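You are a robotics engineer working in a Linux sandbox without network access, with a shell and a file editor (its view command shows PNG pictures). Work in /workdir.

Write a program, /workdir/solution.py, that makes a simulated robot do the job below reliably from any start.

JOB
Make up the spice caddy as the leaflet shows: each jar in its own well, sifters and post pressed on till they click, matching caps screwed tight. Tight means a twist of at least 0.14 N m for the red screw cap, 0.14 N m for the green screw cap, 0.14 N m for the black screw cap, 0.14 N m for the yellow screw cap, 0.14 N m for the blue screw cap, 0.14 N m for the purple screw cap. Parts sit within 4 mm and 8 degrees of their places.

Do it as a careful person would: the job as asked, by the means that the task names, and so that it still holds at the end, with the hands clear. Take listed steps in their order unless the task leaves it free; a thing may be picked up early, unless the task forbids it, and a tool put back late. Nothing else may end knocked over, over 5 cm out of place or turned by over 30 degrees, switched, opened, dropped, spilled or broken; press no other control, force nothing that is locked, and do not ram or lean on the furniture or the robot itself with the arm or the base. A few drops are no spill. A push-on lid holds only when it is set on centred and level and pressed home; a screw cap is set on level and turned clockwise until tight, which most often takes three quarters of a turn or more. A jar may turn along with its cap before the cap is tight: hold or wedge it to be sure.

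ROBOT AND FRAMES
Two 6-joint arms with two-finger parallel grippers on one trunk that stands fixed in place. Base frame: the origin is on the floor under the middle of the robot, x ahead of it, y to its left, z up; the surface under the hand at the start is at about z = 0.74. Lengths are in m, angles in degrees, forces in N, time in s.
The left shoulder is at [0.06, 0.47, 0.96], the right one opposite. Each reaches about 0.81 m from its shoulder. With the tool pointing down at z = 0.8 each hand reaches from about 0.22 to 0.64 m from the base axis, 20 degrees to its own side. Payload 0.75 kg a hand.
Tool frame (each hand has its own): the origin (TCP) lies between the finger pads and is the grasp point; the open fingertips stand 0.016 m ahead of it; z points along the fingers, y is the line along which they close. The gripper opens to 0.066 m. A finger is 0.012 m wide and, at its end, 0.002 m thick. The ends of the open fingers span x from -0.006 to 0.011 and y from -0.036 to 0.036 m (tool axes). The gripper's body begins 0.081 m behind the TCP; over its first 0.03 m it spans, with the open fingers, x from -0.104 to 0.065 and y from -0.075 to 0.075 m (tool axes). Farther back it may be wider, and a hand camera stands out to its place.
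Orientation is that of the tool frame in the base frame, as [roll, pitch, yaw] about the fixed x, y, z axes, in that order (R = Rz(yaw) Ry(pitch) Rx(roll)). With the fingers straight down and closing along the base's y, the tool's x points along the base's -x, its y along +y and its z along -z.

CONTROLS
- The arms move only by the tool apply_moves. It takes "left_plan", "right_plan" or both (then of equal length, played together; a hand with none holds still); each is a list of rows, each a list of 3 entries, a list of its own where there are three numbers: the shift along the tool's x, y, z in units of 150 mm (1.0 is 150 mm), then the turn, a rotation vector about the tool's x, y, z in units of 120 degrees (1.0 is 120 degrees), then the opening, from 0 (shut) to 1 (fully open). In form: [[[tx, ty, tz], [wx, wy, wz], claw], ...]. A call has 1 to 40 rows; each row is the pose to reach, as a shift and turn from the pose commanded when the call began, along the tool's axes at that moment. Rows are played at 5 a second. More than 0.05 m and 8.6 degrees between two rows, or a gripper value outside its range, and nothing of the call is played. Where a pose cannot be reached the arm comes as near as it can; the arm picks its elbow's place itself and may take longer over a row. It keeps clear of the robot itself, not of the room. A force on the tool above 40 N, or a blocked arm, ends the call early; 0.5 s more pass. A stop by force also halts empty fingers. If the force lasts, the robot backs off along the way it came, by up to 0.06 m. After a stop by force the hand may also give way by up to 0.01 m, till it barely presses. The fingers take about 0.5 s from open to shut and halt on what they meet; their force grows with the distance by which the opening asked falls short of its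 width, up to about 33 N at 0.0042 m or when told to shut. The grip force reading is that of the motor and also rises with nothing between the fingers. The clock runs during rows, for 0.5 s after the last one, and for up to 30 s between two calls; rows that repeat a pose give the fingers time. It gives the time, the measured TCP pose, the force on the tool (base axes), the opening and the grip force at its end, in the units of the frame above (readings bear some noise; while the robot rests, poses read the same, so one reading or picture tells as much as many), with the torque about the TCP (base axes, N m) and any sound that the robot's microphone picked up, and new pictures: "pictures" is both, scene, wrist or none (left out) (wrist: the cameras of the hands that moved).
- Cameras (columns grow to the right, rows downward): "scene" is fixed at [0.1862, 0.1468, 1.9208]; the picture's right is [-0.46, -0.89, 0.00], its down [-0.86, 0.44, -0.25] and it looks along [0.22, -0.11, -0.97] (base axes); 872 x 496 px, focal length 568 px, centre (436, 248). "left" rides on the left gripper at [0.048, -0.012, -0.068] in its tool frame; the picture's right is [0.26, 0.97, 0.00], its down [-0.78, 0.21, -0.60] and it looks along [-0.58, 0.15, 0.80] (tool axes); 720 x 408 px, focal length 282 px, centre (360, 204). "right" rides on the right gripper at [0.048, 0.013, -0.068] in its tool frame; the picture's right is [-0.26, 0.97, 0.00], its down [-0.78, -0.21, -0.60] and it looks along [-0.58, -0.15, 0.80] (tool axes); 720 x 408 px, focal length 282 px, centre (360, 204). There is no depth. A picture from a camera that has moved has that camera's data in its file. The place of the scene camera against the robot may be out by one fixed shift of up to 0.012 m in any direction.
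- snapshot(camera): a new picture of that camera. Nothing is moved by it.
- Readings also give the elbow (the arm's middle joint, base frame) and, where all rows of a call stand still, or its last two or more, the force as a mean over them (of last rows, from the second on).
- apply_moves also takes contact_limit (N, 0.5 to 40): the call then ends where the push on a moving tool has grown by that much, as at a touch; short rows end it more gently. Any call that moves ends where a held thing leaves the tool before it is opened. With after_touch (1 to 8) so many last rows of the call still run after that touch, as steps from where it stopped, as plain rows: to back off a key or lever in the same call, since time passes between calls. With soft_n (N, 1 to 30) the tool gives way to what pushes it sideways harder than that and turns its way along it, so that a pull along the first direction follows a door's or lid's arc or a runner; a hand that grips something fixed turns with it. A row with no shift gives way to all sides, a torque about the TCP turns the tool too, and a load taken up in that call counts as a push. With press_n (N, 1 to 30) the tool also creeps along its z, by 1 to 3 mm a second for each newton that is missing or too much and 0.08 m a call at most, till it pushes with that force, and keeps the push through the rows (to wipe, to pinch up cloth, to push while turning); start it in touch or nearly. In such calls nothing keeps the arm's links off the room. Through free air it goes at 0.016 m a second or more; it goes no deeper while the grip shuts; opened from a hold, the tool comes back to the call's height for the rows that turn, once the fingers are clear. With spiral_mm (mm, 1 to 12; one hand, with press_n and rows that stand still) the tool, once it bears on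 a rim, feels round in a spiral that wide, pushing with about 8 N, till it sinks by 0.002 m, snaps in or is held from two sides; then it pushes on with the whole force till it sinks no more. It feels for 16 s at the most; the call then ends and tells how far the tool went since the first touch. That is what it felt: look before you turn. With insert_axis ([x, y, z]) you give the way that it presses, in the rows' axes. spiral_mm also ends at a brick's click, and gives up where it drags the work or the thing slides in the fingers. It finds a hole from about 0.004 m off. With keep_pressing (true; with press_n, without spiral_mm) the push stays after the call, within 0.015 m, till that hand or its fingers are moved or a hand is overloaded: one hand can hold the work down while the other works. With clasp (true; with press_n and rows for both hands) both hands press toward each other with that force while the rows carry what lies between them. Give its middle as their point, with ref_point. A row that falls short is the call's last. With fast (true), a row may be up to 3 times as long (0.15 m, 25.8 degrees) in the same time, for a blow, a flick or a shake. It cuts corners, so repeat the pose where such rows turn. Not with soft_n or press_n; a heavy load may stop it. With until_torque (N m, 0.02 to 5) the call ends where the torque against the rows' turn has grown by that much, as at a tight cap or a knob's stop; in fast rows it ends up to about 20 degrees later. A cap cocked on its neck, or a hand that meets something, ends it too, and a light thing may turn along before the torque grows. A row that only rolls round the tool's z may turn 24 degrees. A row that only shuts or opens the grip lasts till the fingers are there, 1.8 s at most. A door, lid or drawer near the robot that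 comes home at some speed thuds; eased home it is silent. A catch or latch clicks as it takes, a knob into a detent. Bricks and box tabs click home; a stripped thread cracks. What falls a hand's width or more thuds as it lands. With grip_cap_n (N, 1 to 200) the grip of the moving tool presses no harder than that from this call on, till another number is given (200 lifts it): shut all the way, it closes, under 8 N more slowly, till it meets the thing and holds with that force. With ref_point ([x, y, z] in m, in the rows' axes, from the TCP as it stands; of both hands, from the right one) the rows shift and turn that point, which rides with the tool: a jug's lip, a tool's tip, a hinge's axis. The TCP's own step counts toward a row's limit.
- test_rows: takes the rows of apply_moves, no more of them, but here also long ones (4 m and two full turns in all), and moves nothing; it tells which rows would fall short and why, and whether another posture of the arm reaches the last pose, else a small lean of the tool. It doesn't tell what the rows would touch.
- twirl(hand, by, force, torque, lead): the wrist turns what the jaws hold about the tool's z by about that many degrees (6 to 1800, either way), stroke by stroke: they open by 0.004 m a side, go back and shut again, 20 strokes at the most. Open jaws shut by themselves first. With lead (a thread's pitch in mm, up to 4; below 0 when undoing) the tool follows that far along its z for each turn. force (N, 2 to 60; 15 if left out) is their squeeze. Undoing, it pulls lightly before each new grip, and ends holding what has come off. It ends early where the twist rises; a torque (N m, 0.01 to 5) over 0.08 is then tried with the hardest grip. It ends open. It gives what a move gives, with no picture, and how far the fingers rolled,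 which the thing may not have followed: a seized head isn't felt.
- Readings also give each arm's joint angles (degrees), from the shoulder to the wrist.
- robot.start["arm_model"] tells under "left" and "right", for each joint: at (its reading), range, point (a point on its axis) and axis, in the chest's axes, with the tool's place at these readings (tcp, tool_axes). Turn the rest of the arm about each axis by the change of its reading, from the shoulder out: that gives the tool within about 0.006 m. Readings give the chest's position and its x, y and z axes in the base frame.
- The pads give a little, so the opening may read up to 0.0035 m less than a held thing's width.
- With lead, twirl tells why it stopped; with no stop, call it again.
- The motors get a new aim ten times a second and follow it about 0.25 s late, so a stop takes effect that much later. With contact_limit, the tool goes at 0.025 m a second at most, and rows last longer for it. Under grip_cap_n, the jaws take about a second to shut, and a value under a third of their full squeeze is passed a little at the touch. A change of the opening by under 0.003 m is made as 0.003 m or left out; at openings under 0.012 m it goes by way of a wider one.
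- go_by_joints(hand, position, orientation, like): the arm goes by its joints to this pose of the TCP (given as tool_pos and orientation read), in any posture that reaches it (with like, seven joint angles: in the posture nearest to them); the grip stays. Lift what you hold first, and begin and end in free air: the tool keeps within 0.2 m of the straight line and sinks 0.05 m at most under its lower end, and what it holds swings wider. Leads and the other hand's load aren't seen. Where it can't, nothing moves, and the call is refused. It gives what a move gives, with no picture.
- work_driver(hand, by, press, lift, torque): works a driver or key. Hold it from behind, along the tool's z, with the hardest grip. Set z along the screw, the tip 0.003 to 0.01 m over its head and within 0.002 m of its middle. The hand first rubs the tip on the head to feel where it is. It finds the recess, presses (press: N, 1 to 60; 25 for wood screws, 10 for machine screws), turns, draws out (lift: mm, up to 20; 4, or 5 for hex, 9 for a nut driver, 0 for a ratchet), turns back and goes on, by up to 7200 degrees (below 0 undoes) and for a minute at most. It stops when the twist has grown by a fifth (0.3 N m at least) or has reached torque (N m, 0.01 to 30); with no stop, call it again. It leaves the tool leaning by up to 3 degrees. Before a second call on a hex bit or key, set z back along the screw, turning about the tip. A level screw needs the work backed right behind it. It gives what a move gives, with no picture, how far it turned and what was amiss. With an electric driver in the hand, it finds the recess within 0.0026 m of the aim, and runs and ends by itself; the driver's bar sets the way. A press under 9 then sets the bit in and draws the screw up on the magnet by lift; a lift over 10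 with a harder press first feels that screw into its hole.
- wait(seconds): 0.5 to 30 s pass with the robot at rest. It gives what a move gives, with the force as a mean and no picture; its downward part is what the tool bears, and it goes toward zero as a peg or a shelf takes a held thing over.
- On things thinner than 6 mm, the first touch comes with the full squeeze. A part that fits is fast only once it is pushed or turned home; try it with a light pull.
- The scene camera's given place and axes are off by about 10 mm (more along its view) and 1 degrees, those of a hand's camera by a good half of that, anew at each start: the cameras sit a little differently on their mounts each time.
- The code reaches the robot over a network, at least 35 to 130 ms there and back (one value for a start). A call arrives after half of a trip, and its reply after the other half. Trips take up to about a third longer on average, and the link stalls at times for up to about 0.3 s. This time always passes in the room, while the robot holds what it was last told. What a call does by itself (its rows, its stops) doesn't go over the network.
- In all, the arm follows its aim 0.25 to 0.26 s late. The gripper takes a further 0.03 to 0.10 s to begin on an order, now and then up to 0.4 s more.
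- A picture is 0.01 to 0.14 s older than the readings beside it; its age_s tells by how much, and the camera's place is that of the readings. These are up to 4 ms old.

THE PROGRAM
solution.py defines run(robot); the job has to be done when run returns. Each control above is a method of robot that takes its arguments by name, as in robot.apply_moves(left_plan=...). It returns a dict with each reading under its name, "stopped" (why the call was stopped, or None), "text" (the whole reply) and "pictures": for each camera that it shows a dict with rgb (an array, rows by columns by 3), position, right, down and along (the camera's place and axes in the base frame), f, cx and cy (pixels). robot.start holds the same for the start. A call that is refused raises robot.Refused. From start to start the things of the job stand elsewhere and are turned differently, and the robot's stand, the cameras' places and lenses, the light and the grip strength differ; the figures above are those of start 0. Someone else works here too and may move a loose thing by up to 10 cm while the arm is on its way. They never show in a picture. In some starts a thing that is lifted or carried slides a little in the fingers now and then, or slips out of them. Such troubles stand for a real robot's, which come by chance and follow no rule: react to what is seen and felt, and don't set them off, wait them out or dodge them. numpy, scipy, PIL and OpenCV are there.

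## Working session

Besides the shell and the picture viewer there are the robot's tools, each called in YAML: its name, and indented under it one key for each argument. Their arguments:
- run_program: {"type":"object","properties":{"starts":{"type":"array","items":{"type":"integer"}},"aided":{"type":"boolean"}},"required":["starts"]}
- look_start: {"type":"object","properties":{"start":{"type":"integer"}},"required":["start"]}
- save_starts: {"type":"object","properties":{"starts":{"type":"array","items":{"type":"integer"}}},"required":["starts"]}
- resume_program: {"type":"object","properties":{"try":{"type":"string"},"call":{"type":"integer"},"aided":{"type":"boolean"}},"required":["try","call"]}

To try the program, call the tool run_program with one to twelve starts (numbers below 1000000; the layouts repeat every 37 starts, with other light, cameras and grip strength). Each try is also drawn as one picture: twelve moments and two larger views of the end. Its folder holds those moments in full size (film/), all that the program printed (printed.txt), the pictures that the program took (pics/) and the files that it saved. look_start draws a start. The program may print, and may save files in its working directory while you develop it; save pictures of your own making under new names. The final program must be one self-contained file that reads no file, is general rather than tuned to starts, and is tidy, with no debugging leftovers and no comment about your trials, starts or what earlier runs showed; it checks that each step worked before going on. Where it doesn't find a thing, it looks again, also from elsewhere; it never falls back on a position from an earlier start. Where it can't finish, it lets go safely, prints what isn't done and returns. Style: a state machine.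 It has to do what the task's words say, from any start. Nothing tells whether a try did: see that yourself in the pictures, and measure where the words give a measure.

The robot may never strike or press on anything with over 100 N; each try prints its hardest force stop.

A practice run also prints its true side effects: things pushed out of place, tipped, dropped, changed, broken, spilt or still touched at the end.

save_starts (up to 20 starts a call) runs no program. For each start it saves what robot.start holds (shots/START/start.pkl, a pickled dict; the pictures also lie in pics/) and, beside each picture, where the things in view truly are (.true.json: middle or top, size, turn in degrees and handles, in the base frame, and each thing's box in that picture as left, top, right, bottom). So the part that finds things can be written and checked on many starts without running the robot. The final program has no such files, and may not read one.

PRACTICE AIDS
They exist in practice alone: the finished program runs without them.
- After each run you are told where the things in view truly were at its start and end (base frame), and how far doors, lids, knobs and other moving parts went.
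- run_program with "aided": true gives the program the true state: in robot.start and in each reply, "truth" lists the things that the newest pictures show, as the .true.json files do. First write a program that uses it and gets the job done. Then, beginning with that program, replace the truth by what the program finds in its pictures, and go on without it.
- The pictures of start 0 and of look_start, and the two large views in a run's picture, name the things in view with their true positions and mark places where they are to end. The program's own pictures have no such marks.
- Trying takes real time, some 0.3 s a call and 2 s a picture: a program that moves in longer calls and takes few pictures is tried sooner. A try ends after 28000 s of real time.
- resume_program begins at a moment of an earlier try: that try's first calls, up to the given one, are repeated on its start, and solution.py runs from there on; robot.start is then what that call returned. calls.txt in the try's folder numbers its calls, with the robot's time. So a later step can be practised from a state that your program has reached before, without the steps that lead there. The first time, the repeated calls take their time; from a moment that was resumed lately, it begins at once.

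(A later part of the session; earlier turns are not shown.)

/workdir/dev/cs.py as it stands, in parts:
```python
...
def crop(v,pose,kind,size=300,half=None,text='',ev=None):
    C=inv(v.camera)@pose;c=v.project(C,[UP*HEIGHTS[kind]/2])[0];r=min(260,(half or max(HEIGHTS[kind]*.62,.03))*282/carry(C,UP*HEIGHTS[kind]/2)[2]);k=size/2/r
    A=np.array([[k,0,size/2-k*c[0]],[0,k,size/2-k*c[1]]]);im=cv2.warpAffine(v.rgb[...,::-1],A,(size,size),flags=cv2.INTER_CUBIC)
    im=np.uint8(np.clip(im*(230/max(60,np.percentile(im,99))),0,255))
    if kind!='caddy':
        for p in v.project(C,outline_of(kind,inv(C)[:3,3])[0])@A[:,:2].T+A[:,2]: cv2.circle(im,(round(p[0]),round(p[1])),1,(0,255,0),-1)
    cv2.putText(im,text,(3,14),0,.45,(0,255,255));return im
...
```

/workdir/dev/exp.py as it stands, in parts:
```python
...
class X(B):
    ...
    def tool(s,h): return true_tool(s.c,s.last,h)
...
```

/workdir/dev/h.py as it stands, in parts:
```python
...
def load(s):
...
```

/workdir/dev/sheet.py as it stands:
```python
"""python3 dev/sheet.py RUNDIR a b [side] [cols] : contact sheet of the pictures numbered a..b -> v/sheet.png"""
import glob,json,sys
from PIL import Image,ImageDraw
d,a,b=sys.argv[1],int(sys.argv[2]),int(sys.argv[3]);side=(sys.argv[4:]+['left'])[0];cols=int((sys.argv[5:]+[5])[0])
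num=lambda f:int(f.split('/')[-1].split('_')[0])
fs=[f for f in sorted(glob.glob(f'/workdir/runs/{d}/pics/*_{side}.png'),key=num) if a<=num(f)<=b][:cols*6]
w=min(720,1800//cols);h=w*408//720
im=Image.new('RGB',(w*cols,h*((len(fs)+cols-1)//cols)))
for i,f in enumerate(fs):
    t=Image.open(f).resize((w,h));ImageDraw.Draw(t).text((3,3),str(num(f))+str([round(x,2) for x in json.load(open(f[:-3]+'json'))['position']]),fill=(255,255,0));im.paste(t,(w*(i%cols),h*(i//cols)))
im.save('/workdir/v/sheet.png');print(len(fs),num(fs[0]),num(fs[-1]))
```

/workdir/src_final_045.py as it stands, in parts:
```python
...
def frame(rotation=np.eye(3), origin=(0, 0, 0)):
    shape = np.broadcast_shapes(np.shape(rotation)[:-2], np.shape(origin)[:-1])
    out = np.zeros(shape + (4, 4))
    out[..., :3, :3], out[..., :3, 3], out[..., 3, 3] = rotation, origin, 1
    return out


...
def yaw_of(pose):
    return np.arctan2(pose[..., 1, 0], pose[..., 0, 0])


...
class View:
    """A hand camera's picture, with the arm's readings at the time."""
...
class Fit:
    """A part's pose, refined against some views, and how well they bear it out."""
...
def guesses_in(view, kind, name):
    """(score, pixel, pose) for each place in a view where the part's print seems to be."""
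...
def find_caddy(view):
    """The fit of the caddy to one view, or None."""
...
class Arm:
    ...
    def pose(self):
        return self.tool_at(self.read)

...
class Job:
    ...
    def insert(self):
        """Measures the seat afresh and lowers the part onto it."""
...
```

View /workdir/v/s1.png

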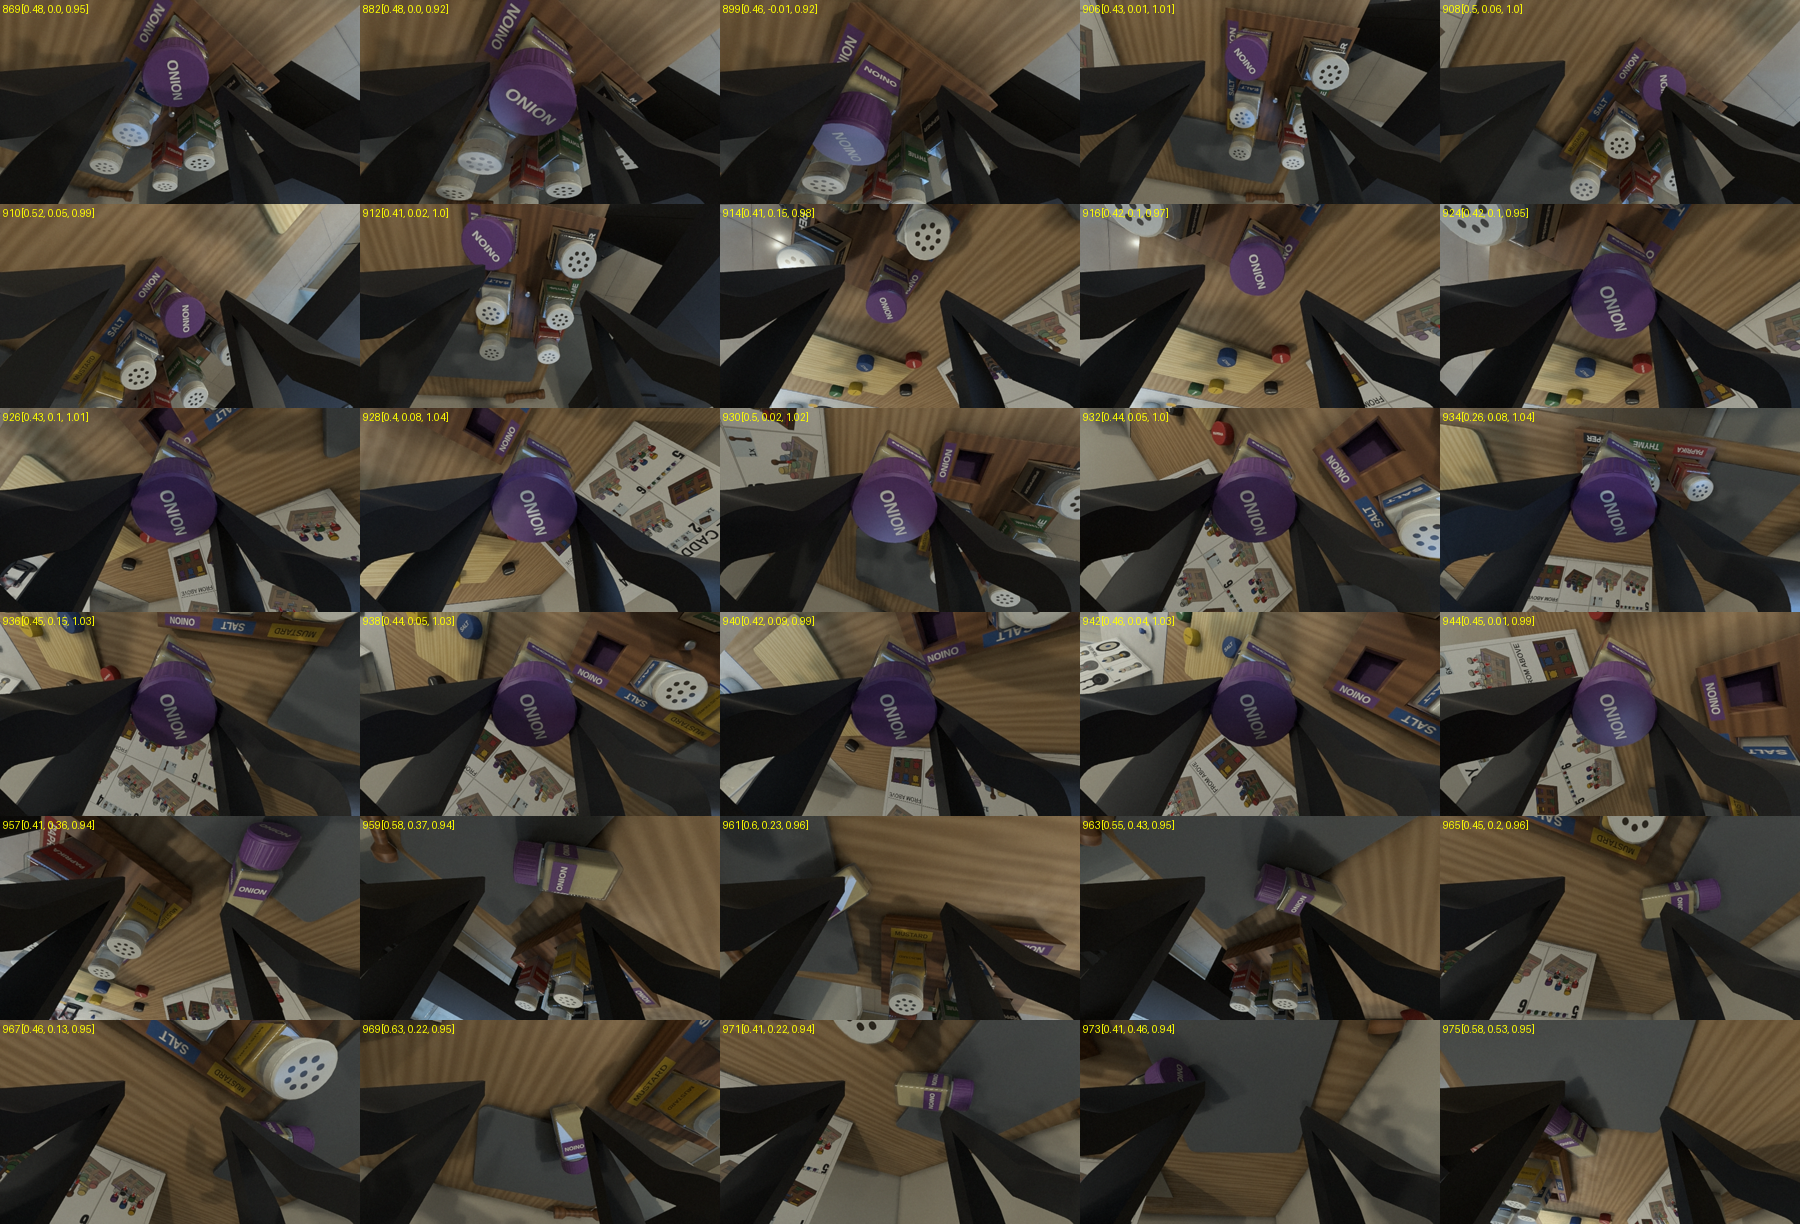

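```bash
cd /workdir && python3 dev/sheet.py 045_start451 869 924 left 3 && cp v/sheet.png v/s1.png; sed -n '880,900p' runs/045_start451/calls.txt | cut -c1-300; cat src/e_arm.py
```

```text
10 869 924
880 1311.5 s apply_moves
881 1312.4 s apply_moves
882 1314.3 s apply_moves
883 1315.1 s apply_moves
884 1317.1 s apply_moves
885 1318.0 s apply_moves
886 1320.0 s apply_moves
887 1320.8 s apply_moves
888 1322.0 s apply_moves
889 1323.6 s apply_moves
890 1327.2 s apply_moves
891 1328.3 s apply_moves
892 1329.1 s apply_moves
893 1330.2 s apply_moves
894 1331.6 s apply_moves
895 1332.6 s apply_moves
896 1334.3 s apply_moves
897 1335.3 s apply_moves
898 1337.7 s apply_moves
899 1338.5 s apply_moves
900 1341.4 s apply_moves
# ---------------------------------------------------------------- arms

# What an arm's readings may be out by: its joints, its camera's mount and its base.
ERROR_SPREAD = np.array([.016, .008, .008, .05, .025, .035, .007, .007, .007, .004, .004, .006,
                         .004, .007, 1e-5, .004, .003, .002])
PLAY, SAG = rad([0.5, 1.45, 0.8, 0.15, 0, 0.5]) / 2, rad([0, -0.35, 0, 0, 0, 0])
STIFFNESS = np.array([2, 4.7, 3.5, 1.6, 1.6, 0.5]) / rad(1)
WIDEST = 0.066
# A push back (N) that is more than the joints' friction explains.
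BLOCKED = 20
TCP, FINGERTIP = np.zeros(3), np.array([0.003, 0, 0.016])


class Trouble(Exception):
    """A step did not work out; the job takes stock and tries again."""


def between(first, last, count):
    """Poses evenly spaced on the straight way from one to another, both included."""
    spin = to_rotvec(last[:3, :3] @ first[:3, :3].T)
    return np.array([frame(from_rotvec(spin * t) @ first[:3, :3], first[:3, 3] + (last - first)[:3, 3] * t)
                     for t in np.linspace(0, 1, count)])


def resampled(points, lengths):
    """The polyline cut into equal pieces no longer than 1, given the lengths of its sections."""
    run = np.r_[0, np.cumsum(lengths + 1e-9)]
    at = np.linspace(0, run[-1], int(run[-1]) + 2)
    return np.transpose([np.interp(at, run, column) for column in np.transpose(points)])


def in_steps(path, step):
    return resampled(path, abs(np.diff(path, axis=0)).max(1) / step)


class Arm:
    """One arm, steered by its joint readings so as to make up for its play and softness."""

    def __init__(self, robot, side):
        self.robot, self.side, self.shoulder = robot, side, SHOULDERS[side]
        self.errors = np.zeros(len(ERROR_SPREAD))
        self.claw, self.held, self.in_hand, self.sounds = 1.0, None, None, ""
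        self.shunned, self.way_back, self.wedging = [], None, False
        self.note(robot.start)
        self.aim, self.bias = self.read, SAG
        picture = robot.start["pictures"][side]
        u, _, v = np.linalg.svd(np.c_[picture["right"], picture["down"], picture["along"]])
        self.given_mount = inv(forward(side, self.read)) @ frame(u @ v, picture["position"])
        self.last_view = View(self, picture)

    def note(self, reply):
        roll, pitch, yaw = rad(reply[self.side + "_orientation"])
        rotation = turn(2, yaw) @ turn(1, pitch) @ turn(0, roll)
        self.read = inverse(self.side, frame(rotation, reply[self.side + "_tool_pos"]))
        self.force, self.twist = np.array(reply[self.side + "_contact_force"]), reply[self.side + "_ft_torque"][2]
        self.width = reply[self.side + "_width"]
        self.sounds += str(reply.get("heard") or "")
        self.reply = reply  #D

    def base(self, errors):
        return shift(*self.shoulder) @ from_twist(errors[12:]) @ shift(*-self.shoulder)

    def camera_at(self, read, errors):
        return self.base(errors) @ forward(self.side, read + errors[:6]) @ self.given_mount @ from_twist(errors[6:12])

    def tool_at(self, read):
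        return self.base(self.errors) @ forward(self.side, read + self.errors[:6])

    def joints_for(self, pose):
        return inverse(self.side, inv(self.base(self.errors)) @ pose) - self.errors[:6]

    def reaches(self, pose):
        return joint_room(self.joints_for(pose)) > 0

    def within_reach(self, pose):
        """The pose, drawn in level toward the shoulder if it is too far away."""
        wrist = carry(pose, -UP * HAND) - self.shoulder
        excess = norm(wrist[:2]) - np.sqrt(max(0.596 ** 2 - wrist[2] ** 2, 0))
        return shift(*-unit(wrist[:2]) * max(excess, 0)) @ pose

    @property
    def mount(self):
        return self.given_mount @ from_twist(self.errors[6:12])

    @property
    def pose(self):
        return self.tool_at(self.read)

    @property
    def clicked(self):
        """Whether something has clicked home, and has not popped off again."""
        return max(self.sounds.rfind("snap"), self.sounds.rfind("click")) > self.sounds.rfind("pop")

    @property
    def slack(self):
        return np.clip(self.aim - self.read - self.bias, -PLAY, PLAY)

    def jacobian(self, point):
        """How each joint turns the tool and moves a point that rides with it (base axes)."""
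        here, moved = self.pose, self.tool_at(self.read + np.eye(6) * 1e-5)
        return 1e5 * np.transpose([np.r_[to_rotvec(m[:3, :3] @ here[:3, :3].T), carry(m - here, point)] for m in moved])

    def play(self, aims, **options):
        """Sends joint aims as rows. Any stop but the one asked for is trouble."""
        steps = inv(forward(self.side, self.aim)) @ forward(self.side, np.array(aims))
        twists = np.unwrap([to_twist(step) for step in steps], axis=0)
        rows = [[(t[3:] / 0.15).tolist(), (deg(t[:3]) / 120).tolist(), self.claw] for t in twists]
        reply = self.robot.apply_moves(**{self.side + "_plan": rows}, **options)
        self.note(reply)
        first, self.aim = self.aim, self.read if reply["stopped"] else aims[-1]
        if reply["stopped"] and "torque" not in reply["stopped"]:
            path = in_steps(np.r_[[first], aims] - self.bias, rad(0.5))
            path = path[:norm(path - self.read, axis=1).argmin() + 1][-13:]
            path += np.outer(np.linspace(0, 1, len(path)), self.read - path[-1])
            self.way_back = None if "left the tool" in reply["stopped"] else path[::-1]
            raise Trouble(reply["stopped"])
        return reply

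    def sweep(self, aims, step=0.04):
        """Goes through joint aims in rows of at most step (m)."""
        aims = in_steps(np.r_[[self.aim], aims], rad(1))
        poses = forward(self.side, aims)
        change = np.diff(poses, axis=0)
        rows = resampled(aims, np.maximum(norm(change[:, :3, 3], axis=1) / step,
                                          norm(change[:, :3, :3], axis=(1, 2)) / rad(8.2) / np.sqrt(2)))[1:]
        for part in np.array_split(rows, (len(rows) + 20) // 21):
            self.play(part)

    def learn(self, motion, gain):
        """Updates how far the aims must lie beyond the readings, given which way each joint ran."""
        miss = self.aim - self.read - self.bias
        self.bias = self.bias + gain * (miss - np.where(motion != 0, motion * PLAY, np.clip(miss, -PLAY, PLAY)))

    def follow(self, path, step=0.04):
        path = in_steps(np.r_[[self.read], path], rad(0.5))
        slacks = [self.slack]
        for motion in np.diff(path, axis=0):
            slacks.append(np.clip(slacks[-1] + 2 * motion, -PLAY, PLAY))
        self.sweep((path + self.bias + slacks)[1:], step)
        if abs(self.read - path[-1]).max() > rad(7):
            D("short", deg(self.read - path[-1]).round(1), self.reply["text"][:300])  #D
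            self.aim, self.bias = self.read, SAG
            raise Trouble("the arm fell short")
        motion = path[-1] - path[max(-len(path), -8)]
        self.learn(np.sign(motion) * (abs(motion) > rad(0.3)), 0.5)

    def resync(self):
        """In free air, a large bias means that the commanded pose is not where it is thought to be."""
        if abs(self.bias - SAG)[[0, 1, 2, 4]].max() > rad(2):
            D("resync", deg(self.bias).round(1))  #D
            self.aim, self.bias = self.aim - self.bias + SAG, SAG

    def glide(self, goal, step=0.025):
        path = self.joints_for(between(self.pose, self.within_reach(goal), 8)[1:])
        self.follow(np.clip(path, JOINT_LOW - rad(3), JOINT_HIGH + rad(3)), step)

    def nudge(self, goal, point, way, push=0.0):
        """One small step, made with as few of the big joints as will do; gives how far it is meant to go."""
        before, slack, slopes = self.read, self.slack, self.jacobian(point)
        wanted, best = self.joints_for(goal) - before, (np.inf,)
        weighted = np.r_[slopes[:3] / rad(0.8), (np.eye(3) - 0.75 * np.outer(way, way)) @ slopes[3:] / 0.0003]
        for big in grid((0, 1), (0, 1), (0, 1)):
            motion = np.linalg.lstsq(weighted * np.r_[big, 1, 1, 1], weighted @ wanted, rcond=1e-4)[0]
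            unrest = big @ np.where((motion * slack)[:3] < 0, 1.5, 0.3)
            best = min(best, (norm(weighted @ (motion - wanted)) ** 2 + unrest, motion), key=by_cost)
        motion = best[1]
        self.sweep([before + motion + self.bias + np.clip(slack + 12 * motion, -PLAY, PLAY)
                    + push * way @ slopes[3:] / STIFFNESS], 0.009)
        if not push:
            self.learn(np.sign(self.read - before) * (abs(self.read - before) > rad(0.15)), 0.3)
        return way @ slopes[3:] @ motion

    def creep(self, goal, way, point=TCP, tolerance=0.0015, longest=0.02, depth=0.001):
        """Steps along way to the goal, keeping a point on the line; gives how far short it stalled."""
        def offsets():
            error = carry(goal - self.pose, point)
            return error @ way, norm(error - error @ way * way)

        push, (ahead, aside) = 0.0, offsets()
        trace = []  #D
        for count in range(16):
            in_line = aside < tolerance * max(1, count / 8)
            if (ahead < depth and in_line) or push > 6:
                break
            step = min(max(ahead * 0.6, 0.003), ahead, longest) if in_line else min((ahead - 0.001) / 2, longest)
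            step = max(step, 0.0016) if in_line else max(step, min(0, ahead + 0.002))
            meant = self.nudge(shift(*way * (step - ahead)) @ goal, point, way, push)
            before, (ahead, aside) = ahead, offsets()
            stuck = meant > 0.0007 and before - ahead < meant / 4
            push = (push + (4 if self.force @ way < -7 else 1.5)) * stuck
            trace.append("%.1f/%.1f" % (ahead * 1e3, aside * 1e3))  #D
            if before - ahead < meant / 2 and self.force @ way < -BLOCKED:
                break
        D("  creep", *trace, self.force.round())  #D
        return ahead

    def press(self, force, point=TCP):
        """Bears straight down with about that force (N) from where the tool is."""
        load = -force * self.jacobian(point)[5] / STIFFNESS
        self.sweep([self.read + self.bias + load + np.sign(load) * PLAY * (0, 1, 1, 0, 0, 0)], 0.01)

    def ease_off(self):
        """Stops pushing, and goes a little way back if the last move ran into something."""
        self.bias = SAG
        try:
            if self.way_back is None:
                self.press(0)
            else:
                self.follow(self.way_back, 0.012)
        finally:
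            self.way_back = None

    def roll_to(self, angle, step=10, **options):
        """Turns the last joint alone, by step degrees a row; gives whether that was stopped."""
        ends = np.array([self.aim, np.r_[self.aim[:5], angle]])
        return bool(self.play(in_steps(ends, rad(step))[1:], **options)["stopped"])

    def open_to(self, width):
        claw, self.claw = self.claw, float(min(1, width / WIDEST))
        if claw != self.claw:
            self.play([self.aim])

    def view(self):
        picture = self.play([self.aim], pictures="wrist")["pictures"][self.side]
        self.last_view = View(self, picture)
        return self.last_view
```

View /workdir/v/s1.png

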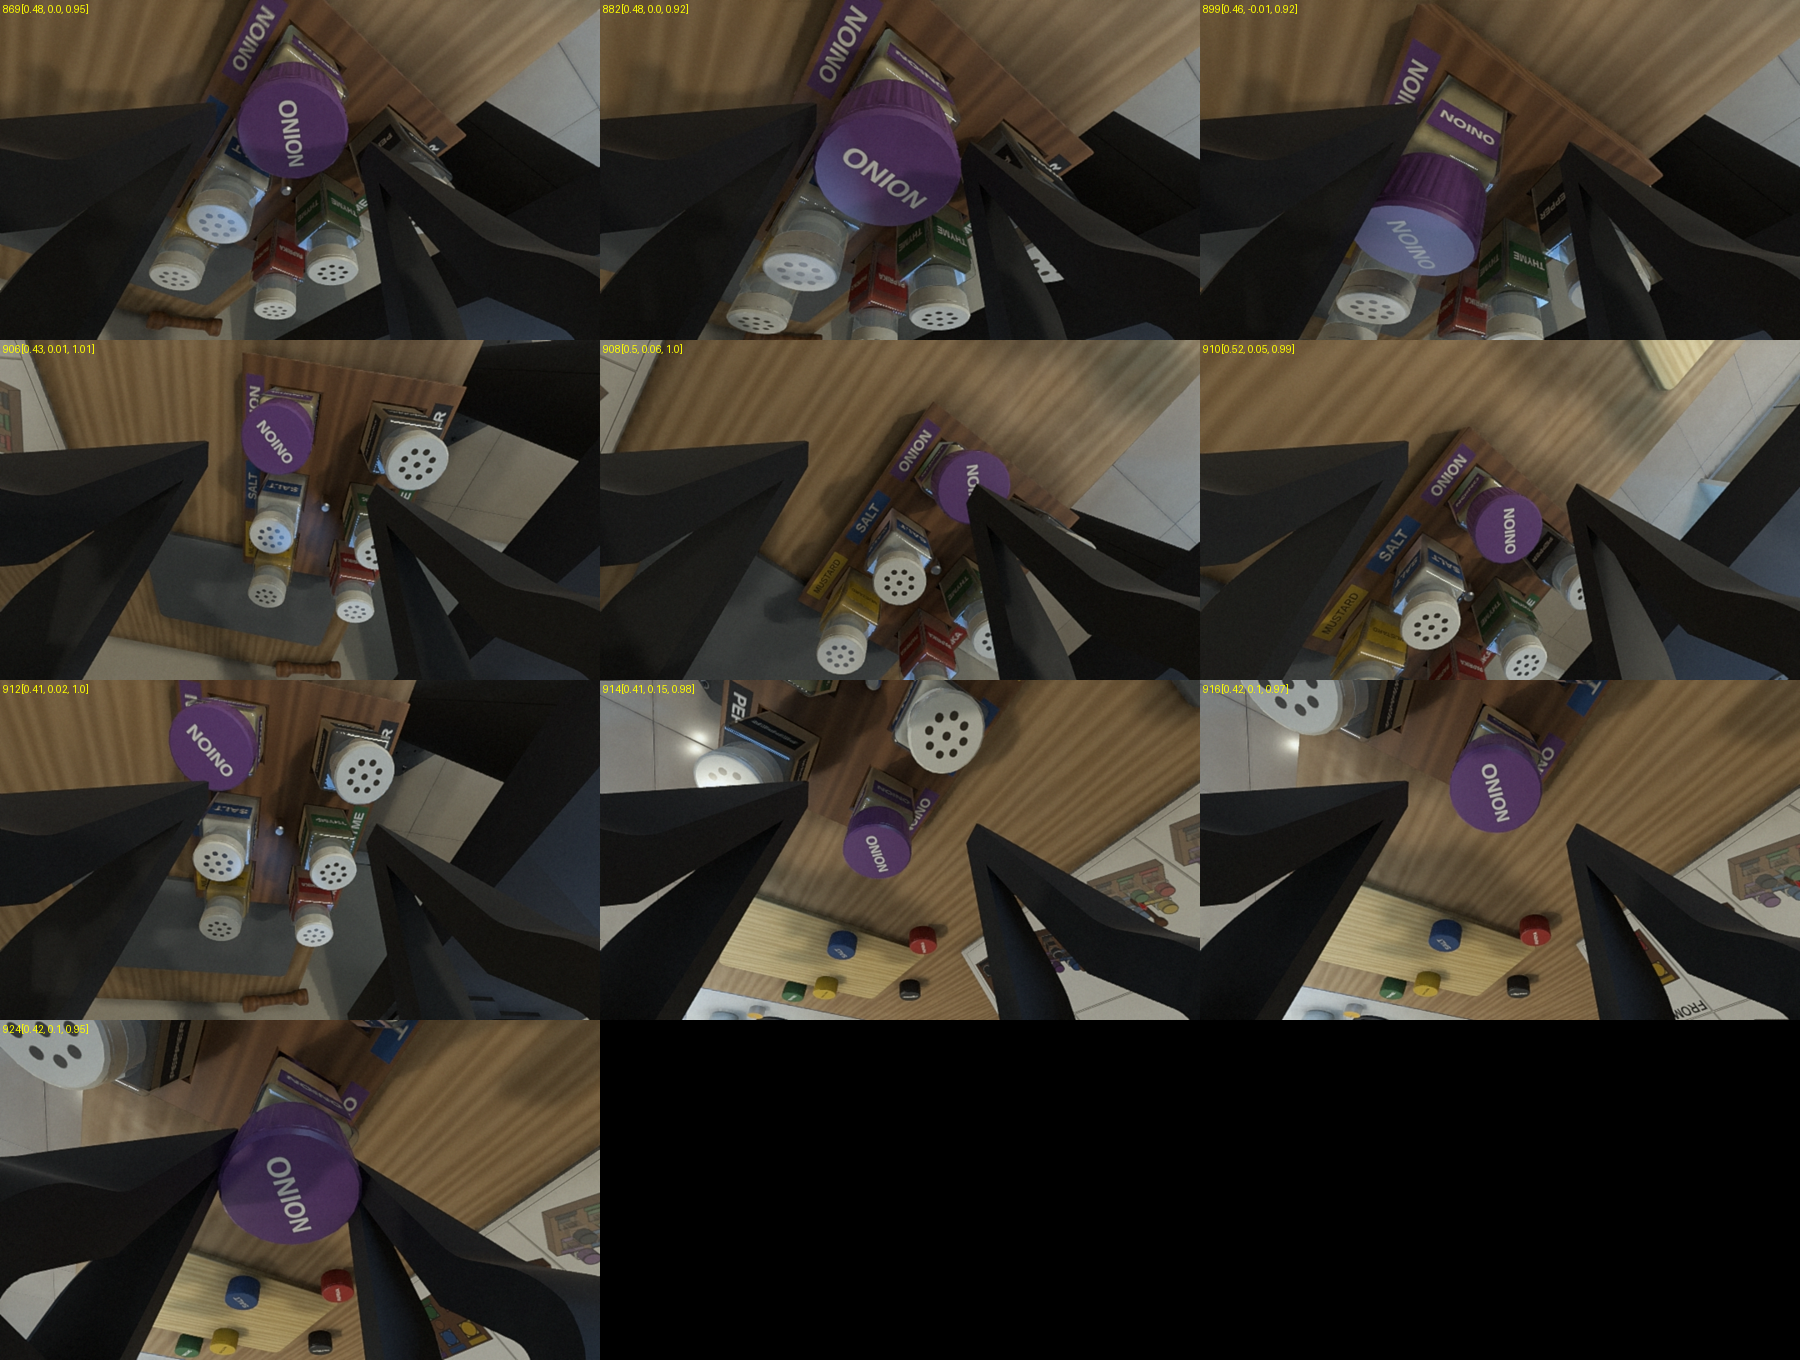

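```bash
cd /workdir && grep -n "class View" -A48 src/*.py | cut -c1-170; grep -n "def find_caddy" -A14 src/*.py | cut -c1-170; grep -n "^class Part" -A150 src/f_plan.py | cut -c1-170
```

```text
src/c_fit.py:132:class View:
src/c_fit.py-133-    """A hand camera's picture, with the arm's readings at the time."""
src/c_fit.py-134-
src/c_fit.py-135-    def __init__(self, arm, picture):
src/c_fit.py-136-        self.arm, self.read, self.width = arm, arm.read, arm.width
src/c_fit.py-137-        self.rgb = np.ascontiguousarray(picture["rgb"], np.uint8)
src/c_fit.py-138-        self.lens = np.array([[picture["f"], 0, picture["cx"] - 0.5],
src/c_fit.py-139-                              [0, picture["f"], picture["cy"] - 0.5], [0, 0, 1]])
src/c_fit.py-140-        self.grey = LINEAR[self.rgb] @ np.float32([0.3, 0.45, 0.25])
src/c_fit.py-141-        self.words = self.dots = None
src/c_fit.py-142-        self.place()
src/c_fit.py-143-
src/c_fit.py-144-    def place(self):
src/c_fit.py-145-        """Works out where the camera was, and which pixels the fingers leave free."""
src/c_fit.py-146-        self.tool = self.arm.tool_at(self.read)
src/c_fit.py-147-        self.camera = self.tool @ self.arm.mount
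src/c_fit.py-148-        self.free = np.zeros(self.grey.shape, np.uint8)
src/c_fit.py-149-        self.free[2:-2, 2:-2] = 1
src/c_fit.py-150-        for sign in (1, -1):
src/c_fit.py-151-            self.mask([(x, sign * (self.width / 2 + y), z) for z, *xs, thick in FINGER_SECTIONS
src/c_fit.py-152-                       for x in xs for y in (0, 1.3 * thick)])
src/c_fit.py-153-
src/c_fit.py-154-    def mask(self, points):
src/c_fit.py-155-        """Leaves out what is hidden behind the hull of points that ride with the tool."""
src/c_fit.py-156-        cv2.fillConvexPoly(self.free, cv2.convexHull(np.int32(self.project(inv(self.arm.mount), points))), 0)
src/c_fit.py-157-
src/c_fit.py-158-    def project(self, in_camera, points):
src/c_fit.py-159-        points = carry(in_camera, points)
src/c_fit.py-160-        return points[..., :2] / np.maximum(points[..., 2:], 0.004) * self.lens[0, 0] + self.lens[:2, 2]
src/c_fit.py-161-
src/c_fit.py-162-    def rays(self, pixels):
src/c_fit.py-163-        return np.c_[pixels, np.ones(len(pixels))] @ (self.camera[:3, :3] @ inv(self.lens)).T
src/c_fit.py-164-
src/c_fit.py-165-    def shows(self, pixels):
src/c_fit.py-166-        x, y = np.int32(np.clip(pixels, 0, np.array(self.free.shape[::-1]) - 1)).T
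src/c_fit.py-167-        return self.free[y, x] > 0
src/c_fit.py-168-
src/c_fit.py-169-
src/c_fit.py-170-class Evidence:
src/c_fit.py-171-    """Demands on a part's pose from one view: each point is to project onto a line."""
src/c_fit.py-172-
src/c_fit.py-173-    def __init__(self, view, pose):
src/c_fit.py-174-        self.view, self.in_camera, self.rows = view, inv(view.camera) @ pose, np.zeros((0, 8))
src/c_fit.py-175-        self.prints = self.prints_due = self.edges = self.edges_due = 0
src/c_fit.py-176-
src/c_fit.py-177-    def add(self, points, normals, pixels, weight, turned=False):
src/c_fit.py-178-        """Points of a turned contour stay where they are when the part spins."""
src/c_fit.py-179-        each = np.ones(len(points))
src/c_fit.py-180-        rows = np.c_[points, normals, (normals * pixels).sum(1), weight * each, turned * each]
src/d_find.py:89:def find_caddy(view):
src/d_find.py-90-    """The fit of the caddy to one view, or None."""
src/d_find.py-91-    for _, _, pose in guesses_in(view, "caddy", ""):
src/d_find.py-92-        fit = Fit([view], "caddy", "", pose, (25, 10, 3))
src/d_find.py-93-        if fit.prints > 2.4:
src/d_find.py-94-            return fit
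src/d_find.py-95-    return None
src/d_find.py-96-
src/d_find.py-97-
src/d_find.py-98-def find_by_print(views, kind, name, others, outline):
src/d_find.py-99-    """The best supported fit of a jar, cap or sifter that is none of the other parts."""
src/d_find.py-100-    guesses = sorted(((score, view, pixel, pose) for view in views
src/d_find.py-101-                      for score, pixel, pose in guesses_in(view, kind, name)), key=lambda g: -g[0])
src/d_find.py-102-    fits, tried = [], 0
src/d_find.py-103-    for _, view, pixel, pose in guesses:
34:class Part:
35-    """A thing on the table; its pose is None while it is in a hand or not known.
36-
37-    It is home once it has clicked or come tight, and done once that has been checked.
38-    """
39-
40-    def __init__(self, kind, name="", pose=None):
41-        self.kind, self.name, self.pose = kind, name, pose
42-        self.last_seen, self.home, self.done = None, False, False
43-        self.moves, self.failures, self.trouble = 0, 0, ""
44-
45-    def __str__(self):
46-        return f"{self.name.lower()} {self.kind}".strip()
47-
48-    @property
49-    def step(self):
50-        """The leaflet's step in which the part is fitted."""
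51-        return 2 + (self.name in SPICES[3:]) if self.kind == "jar" else {"sifter": 4, "cap": 5, "post": 6}[self.kind]
52-
53-    @property
54-    def rank(self):
55-        """Within a step, troublesome parts come last; one that is under way, or stands upright, comes first."""
56-        return self.step, self.failures // 2 + self.moves // 4, -self.moves, tilt_of(self.pose) > 45
57-
58-    @property
59-    def given_up(self):
60-        return self.failures > MOST_FAILURES or self.moves > MOST_MOVES
61-
62-    @property
63-    def centre(self):
64-        return centre_of(self.kind, self.pose)
65-
66-    def lose(self):
67-        self.last_seen, self.pose = self.centre, None
68-
69-
70-class Room:
71-    """What is known of the table and the things on it.
72-
73-    Till they have been made out, the wall and the leaflet are kept well clear of.
74-    """
75-
76-    def __init__(self, fitter):
77-        self.fitter, self.front, self.wall = fitter, 0.2, 0.59
78-        self.chance = np.random.default_rng(0)
79-        self.caddy, self.leaflet, self.pads = Part("caddy"), Part("leaflet", pose=shift(0.66, 0.08, TABLE)), []
80-        self.loose = [Part(kind, name) for kind in ("jar", "sifter", "cap") for name in SPICES] + [Part("post")]
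81-
82-    def part(self, kind, name):
83-        return next(p for p in self.loose if (p.kind, p.name) == (kind, name))
84-
85-    def base_of(self, part):
86-        """The thing that a part is fitted to."""
87-        below = {"sifter": "jar", "cap": "sifter"}.get(part.kind)
88-        return self.part(below, part.name) if below else self.caddy
89-
90-    def seat_of(self, part):
91-        """The pose in which a part is let go of; a cap has yet to be screwed down from there."""
92-        place = WELLS[part.name] if part.kind == "jar" else TCP
93-        return levelled(self.base_of(part).pose @ shift(*place + UP * SEAT_HEIGHT[part.kind]))
94-
95-    def on_caddy(self, part):
96-        return part.pose is not None and (abs(carry(inv(self.caddy.pose), part.centre)[:2]) < CADDY_HALF).all()
97-
98-    def on_seat(self, part):
99-        """Whether the part is on its seat, though perhaps not yet home."""
100-        return part.done or (self.is_due(part) and tilt_of(part.pose) < 20
101-                             and norm((part.pose - self.seat_of(part))[:3, 3]) < 0.012)
102-
103-    def is_due(self, part):
104-        return not part.done and not part.given_up and (self.base_of(part).done or self.base_of(part) is self.caddy)
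105-
106-    def move_caddy(self, pose):
107-        for part in filter(self.on_caddy, self.loose):
108-            part.pose = pose @ inv(self.caddy.pose) @ part.pose
109-        self.caddy.pose = pose
110-
111-    def settled(self, kind, pose):
112-        """The pose, put flat on the table or pad if it all but is."""
113-        flat = levelled(pose)
114-        gap = TABLE + floor_of(kind, flat) - self.ground(centre_of(kind, flat))
115-        level = abs(pose[2, :3]).max() > np.cos(rad(FLAT_WITHIN[kind]))
116-        return shift(z=-gap) @ flat if level and abs(gap) < 0.004 else pose
117-
118-    def things(self, without=()):
119-        return [p for p in (self.caddy, self.leaflet, *self.loose) if p.pose is not None and p not in without]
120-
121-    def distances(self, points, without=(), ground=True):
122-        """From each point to the nearest obstacle, up to SIGHT. The table may be all but touched."""
123-        x, y, z = np.moveaxis(points, -1, 0)
124-        fixed = [np.full(x.shape, SIGHT), self.wall + 0.004 - y,
125-                 box_distance(points, (self.front, self.wall, 1.015), (0.265, 0.057, 0.02)),
126-                 box_distance(points, (0, 0, 0), (0.175, 1, 0.845)),
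127-                 *(box_distance(points, shoulder, (0.07, 0.07, 0.12), 0.07) for shoulder in SHOULDERS.values()),
128-                 np.maximum(y - self.wall + TABLE_WIDTH + 0.05, z - TALLEST)]
129-        nearest = np.min(fixed + [z - TABLE + 0.003] * ground, 0)
130-        for thing in self.things(without) + self.pads * ground:
131-            size = SIGHT + max(norm(np.abs(middle) + half) for middle, half, _ in SOLIDS[thing.kind])
132-            origin = thing.pose[:3, 3]
133-            near = (abs(x - origin[0]) < size) & (abs(y - origin[1]) < size) & (z < origin[2] + size)
134-            if near.any():
135-                nearest[near] = np.minimum(nearest[near], distance_to(thing.kind, carry(inv(thing.pose), points[near])))
136-        return nearest
137-
138-    def clearance(self, arm, joints, opening, without=(), load=None, ground=True):
139-        """How near the arm comes to anything at each posture; load holds points that ride with the tool."""
140-        points, radii = arm_points(arm, joints, opening, load)
141-        return (self.distances(points, without, ground) - radii).min(-1)
142-
143-    def ground(self, points, near=0.0):
144-        """The height of the table or pad under points."""
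145-        under = [distance_to("pad", carry(inv(pad.pose), points) * (1, 1, 0)) < near for pad in self.pads]
146-        return TABLE + PAD * np.any(under + [np.zeros(points.shape[:-1], bool)], 0)
147-
148-
149-@lru_cache(None)
150-def hand_model(wedging):
151-    """Points on the hand (tool frame), how each goes along y with the opening, and their radii.
152-
153-    Fingers that may wedge a neighbour aside count as being as thin as their tips.
154-    """
155-    sections = np.array(FINGER_SECTIONS)[::-1]
156-    sections[:, 3] = np.maximum(sections[:, 3] - 0.014 * wedging, sections[-1, 3])
157-    finger = []
158-    for z in (.016, .009, .001, -.008, -.018, -.029, -.041, -.055, -.069):
159-        low, high, thick = (np.interp(z, sections[:, 0], sections[:, k]) for k in (1, 2, 3))
160-        finger += [(low, 0, z), (high, 0, z), (low, .7 * thick, z), (high, .7 * thick, z), ((low + high) / 2, thick, z)]
161-    rim = grid(np.linspace(-1, 1, 5), np.linspace(-1, 1, 5), (0,))
162-    rim = rim[abs(rim).max(1) == 1]
163-    body = np.r_[grid((-.026, .026), np.linspace(-.06, .06, 9), (-.081,)),
164-                 grid(np.linspace(-.026, .026, 5), (-.075, .075), (-.081, -.104)),
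165-                 rim * (.013, .036, 0) + (.053, 0, -.066), grid((.067,), (-.036, 0, .036), (-.095,)),
166-                 rim * (.021, .023, 0) + (-.083, 0, -.098), grid((-.104,), (-.023, 0, .023), (-.111, -.124, -.137))]
167-    wrist = grid((0,), (0,), (-.125, -.16, -.2))
168-    counts = [len(finger), len(finger), len(body), len(wrist)]
169-    return (np.r_[finger, np.multiply(finger, (1, -1, 1)), body, wrist],
170-            np.repeat([0.5, -0.5, 0, 0], counts)[:, None] * (0, 1, 0), np.repeat([0, 0, 0, 0.036], counts))
171-
172-
173-def arm_points(arm, joints, opening, load=None):
174-    """Balls that cover the hand, its load and the forearm at each posture: middles and radii."""
175-    points, spread, radii = hand_model(arm.wedging)
176-    poses = arm.tool_at(joints)
177-    wrist, elbow = carry(poses, -UP * HAND)[:, None], elbow_of(arm.side, joints)[:, None]
178-    groups = [carry(poses, points + spread * np.reshape(opening, (-1, 1, 1))),
179-              wrist + (elbow - wrist) * np.linspace(0.15, 1, 6)[:, None],
180-              carry(poses, np.zeros((0, 3)) if load is None else load)]
181-    return np.concatenate(groups, 1), np.r_[radii, np.full(6, 0.034), np.zeros(groups[2].shape[1])]
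182-
183-
184-def load_of(arm):
```

```bash
cd /workdir && cat > dev/t451.py <<'E'
import json, sys, numpy as np
from PIL import Image
sys.path.insert(0,'/workdir')
import src_final_045 as S
class A:
    read=np.zeros(6); width=0.06; mount=None
    def tool_at(s,r): return s.cam@S.inv(s.mount)
def view(n):
    j=json.load(open(f'runs/045_start451/pics/{n}_left.json')); j['rgb']=np.array(Image.open(f'runs/045_start451/pics/{n}_left.png').convert('RGB'))
    a=A(); u,_,v=np.linalg.svd(np.c_[j['right'],j['down'],j['along']]); a.cam=S.frame(u@v,j['position'])
    u,_,v=np.linalg.svd(np.c_[[.26,.97,0],[-.78,.21,-.6],[-.58,.15,.8]]); a.mount=S.frame(u@v,[.048,-.012,-.068])
    return S.View(a,j)
for n in (701,703,705,707,803,805,807,869,882,899,906,908,910,912,914):
    v=view(n); f=S.find_caddy(v)
    out=[]
    for _,_,p in S.guesses_in(v,'caddy','')[:1]:
        g=S.Fit([v],'caddy','',p,(25,10,3)); out=[g.pose[:3,3].round(3), round(np.degrees(S.yaw_of(g.pose)),1), round(g.prints,1)]
    print(n,'tool',v.tool[:3,3].round(4),'z',v.tool[:3,2].round(3),'caddy',out)
E
python3 dev/t451.py
```

```text
701 tool [0.3694 0.1768 0.9129] z [ 0.018  0.034 -0.999] caddy []
703 tool [0.5076 0.1485 0.9035] z [-0.092  0.03  -0.995] caddy []
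705 tool [0.4791 0.295  0.8944] z [ 0.051  0.059 -0.997] caddy [array([ 0.716, -0.595, -0.127]), np.float64(48.7), np.int64(0)]
707 tool [0.4475 0.2044 0.8876] z [ 0.196 -0.064 -0.978] caddy []
803 tool [0.3497 0.2779 0.869 ] z [-0.236  0.23  -0.944] caddy [array([0.406, 0.132, 0.735]), np.float64(-92.1), np.float64(2.5)]
805 tool [0.2977 0.1375 0.8782] z [ 0.196  0.257 -0.946] caddy [array([0.413, 0.119, 0.752]), np.float64(-92.3), np.float64(1.5)]
807 tool [0.3588 0.2036 0.8884] z [ 0.166 -0.098 -0.981] caddy [array([0.408, 0.121, 0.735]), np.float64(-92.5), np.float64(1.0)]
869 tool [0.4525 0.0466 0.8829] z [ 0.051  0.045 -0.998] caddy []
882 tool [0.4511 0.0469 0.8517] z [ 0.054  0.051 -0.997] caddy [array([ 0.654,  0.487, -0.22 ]), np.float64(3.6), np.int64(0)]
899 tool [0.4422 0.0321 0.8463] z [ 0.071  0.024 -0.997] caddy [array([ 0.375, -0.025,  0.77 ]), np.float64(2.0), np.float64(1.0)]
906 tool [0.4311 0.0532 0.9387] z [ 0.16  -0.023 -0.987] caddy [array([0.359, 0.083, 0.759]), np.float64(-45.1), np.float64(1.0)]
908 tool [0.4928 0.0828 0.9222] z [ 0.23  -0.266 -0.936] caddy [array([0.409, 0.147, 0.744]), np.float64(-89.4), np.float64(2.9)]
910 tool [0.4897 0.0519 0.9076] z [ 0.041 -0.393 -0.918] caddy [array([0.312, 0.069, 0.77 ]), np.float64(-45.6), np.float64(1.0)]
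912 tool [0.406  0.0667 0.9326] z [ 0.008 -0.017 -1.   ] caddy [array([0.364, 0.08 , 0.76 ]), np.float64(-45.2), np.float64(1.0)]
914 tool [0.4356 0.1062 0.9171] z [ 0.074  0.038 -0.997] caddy [array([0.352, 0.031, 0.774]), np.float64(-46.2), np.float64(1.0)]
```

```bash
cd /workdir && python3 - <<'E'
from PIL import Image
a=[Image.open(f'runs/045_start451/film/{n}.png') for n in ('06_1195s','07_1484s')]
print(a[0].size)
w,h=a[0].size
box=(int(w*.15),int(h*.3),int(w*.65),int(h*.9))
c=[x.crop(box).resize(((box[2]-box[0])*2,(box[3]-box[1])*2)) for x in a]
im=Image.new('RGB',(c[0].width*2,c[0].height)); im.paste(c[0],(0,0)); im.paste(c[1],(c[0].width,0)); im.save('v/s2.png')
E
```

```text
(640, 400)
```

View /workdir/v/s2.png

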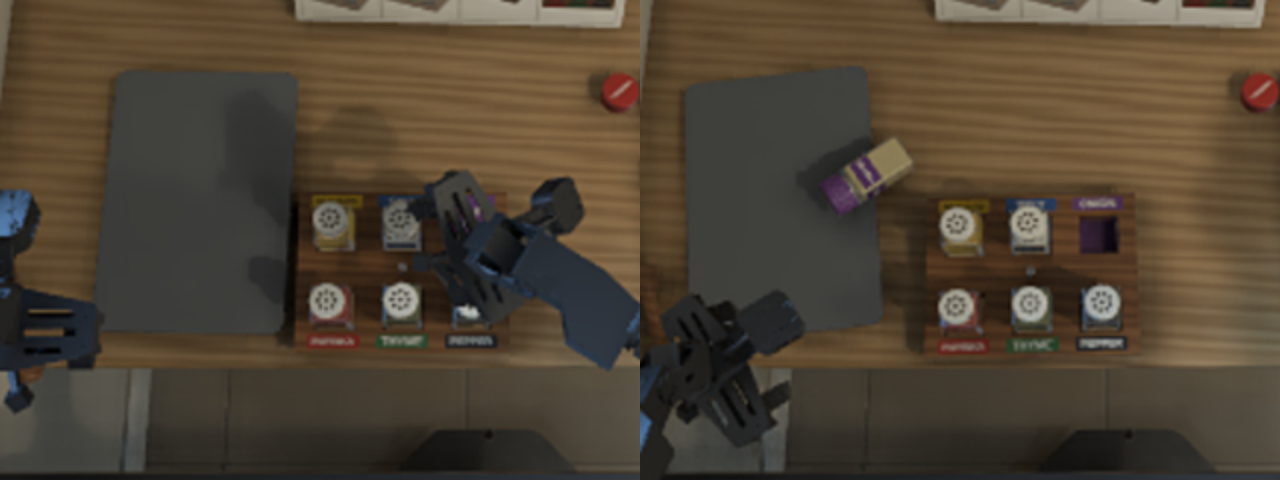

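```bash
cd /workdir && cp -r src src_bak_045 && grep -n "on_seat" src/*.py | cut -c1-190 && grep -n "def in_the_way" -A14 src/f_plan.py && cat dev/ed.py build.py | head -70; grep -n "^SINK\|^SEAT_HEIGHT\|^HOVER\|^WELLS" -A1 src/*.py | cut -c1-200
```

```text
src/f_plan.py:98:    def on_seat(self, part):
src/f_plan.py:503:        if part.pose is not None and not room.on_seat(part):
src/h_job.py:89:            if room.on_seat(self.part):
src/h_job.py:201:        sink, on_seat = SINK[part.kind], inv(room.seat_of(part)) @ self.goal
src/h_job.py:203:        self.goal = room.seat_of(part) @ on_seat
499:def in_the_way(room, berth):
500-    """The loose parts that lie on the caddy, or that it would meet on its way to the berth."""
501-    track, parts = inv(between(room.caddy.pose, berth, 8)), []
502-    for part in room.loose:
503-        if part.pose is not None and not room.on_seat(part):
504-            gaps = distance_to("caddy", carry(track @ part.pose, hull_of(part.kind)) * (1, 1, 0) + UP * 0.02).min(1)
505-            if gaps.min() < np.clip(gaps[0] - 0.002, 0.004, 0.014):
506-                parts.append(part)
507-    return parts
508-
509-
import glob
def sub(f,a,b,n=1):
    f=f if '/' in f else glob.glob(f'/workdir/src/{f}_*.py')[0]
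    s=open(f).read();assert s.count(a)>=1 and (n==0 or s.count(a)==n),(f,a,s.count(a));open(f,'w').write(s.replace(a,b))
def cut(f,a,b,new):
    f=f if '/' in f else glob.glob(f'/workdir/src/{f}_*.py')[0]
    s=open(f).read();i=s.index(a);j=s.index(b,i+1) if b else len(s);open(f,'w').write(s[:i]+new+s[j:])
"""python3 build.py [final | resume TRY CALL]"""
import glob,sys,re
s='\n\n'.join(open(f).read().rstrip()+'\n' for f in sorted(glob.glob('/workdir/src/*.py')))
if 'final' in sys.argv: s=''.join(l for l in s.splitlines(True) if not l.rstrip().endswith('#D'))
else:
    s+=open('/workdir/dev/tail.py').read()
    if 'resume' in sys.argv: s=s.replace('RESUME = None','RESUME = (%r, %s)'%tuple(sys.argv[2:4]))
compile(s,'solution.py','exec');open('/workdir/solution.py','w').write(s);print(len(s.splitlines()),'lines')
src/a_head.py:25:WELLS = {spice: np.array([0.08 - 0.08 * (i % 3), 0.046 if i < 3 else -0.046, 0.0])
src/a_head.py-26-         for i, spice in enumerate(SPICES)}
--
src/f_plan.py:19:SEAT_HEIGHT = {"jar": WELL_FLOOR, "sifter": 0.095, "cap": -0.006, "post": CADDY_TOP}
src/f_plan.py-20-FLAT_WITHIN = {"jar": 5, "sifter": 10, "cap": 8, "post": 2}
--
src/f_plan.py:282:SINK = {"jar": CADDY_TOP - WELL_FLOOR, "sifter": 0.009, "cap": 0.018, "post": PIN_TOP - CADDY_TOP, "caddy": 0.0}
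src/f_plan.py:283:HOVER = {"jar": 0.045, "sifter": 0.025, "cap": 0.034, "post": 0.115, "caddy": 0.012}
src/f_plan.py-284-FITTING_PITCHES = {"jar": (0, 45), "sifter": (-20, 20), "cap": (-20, 20), "post": (-15, 15), "caddy": (-90, 90)}
```

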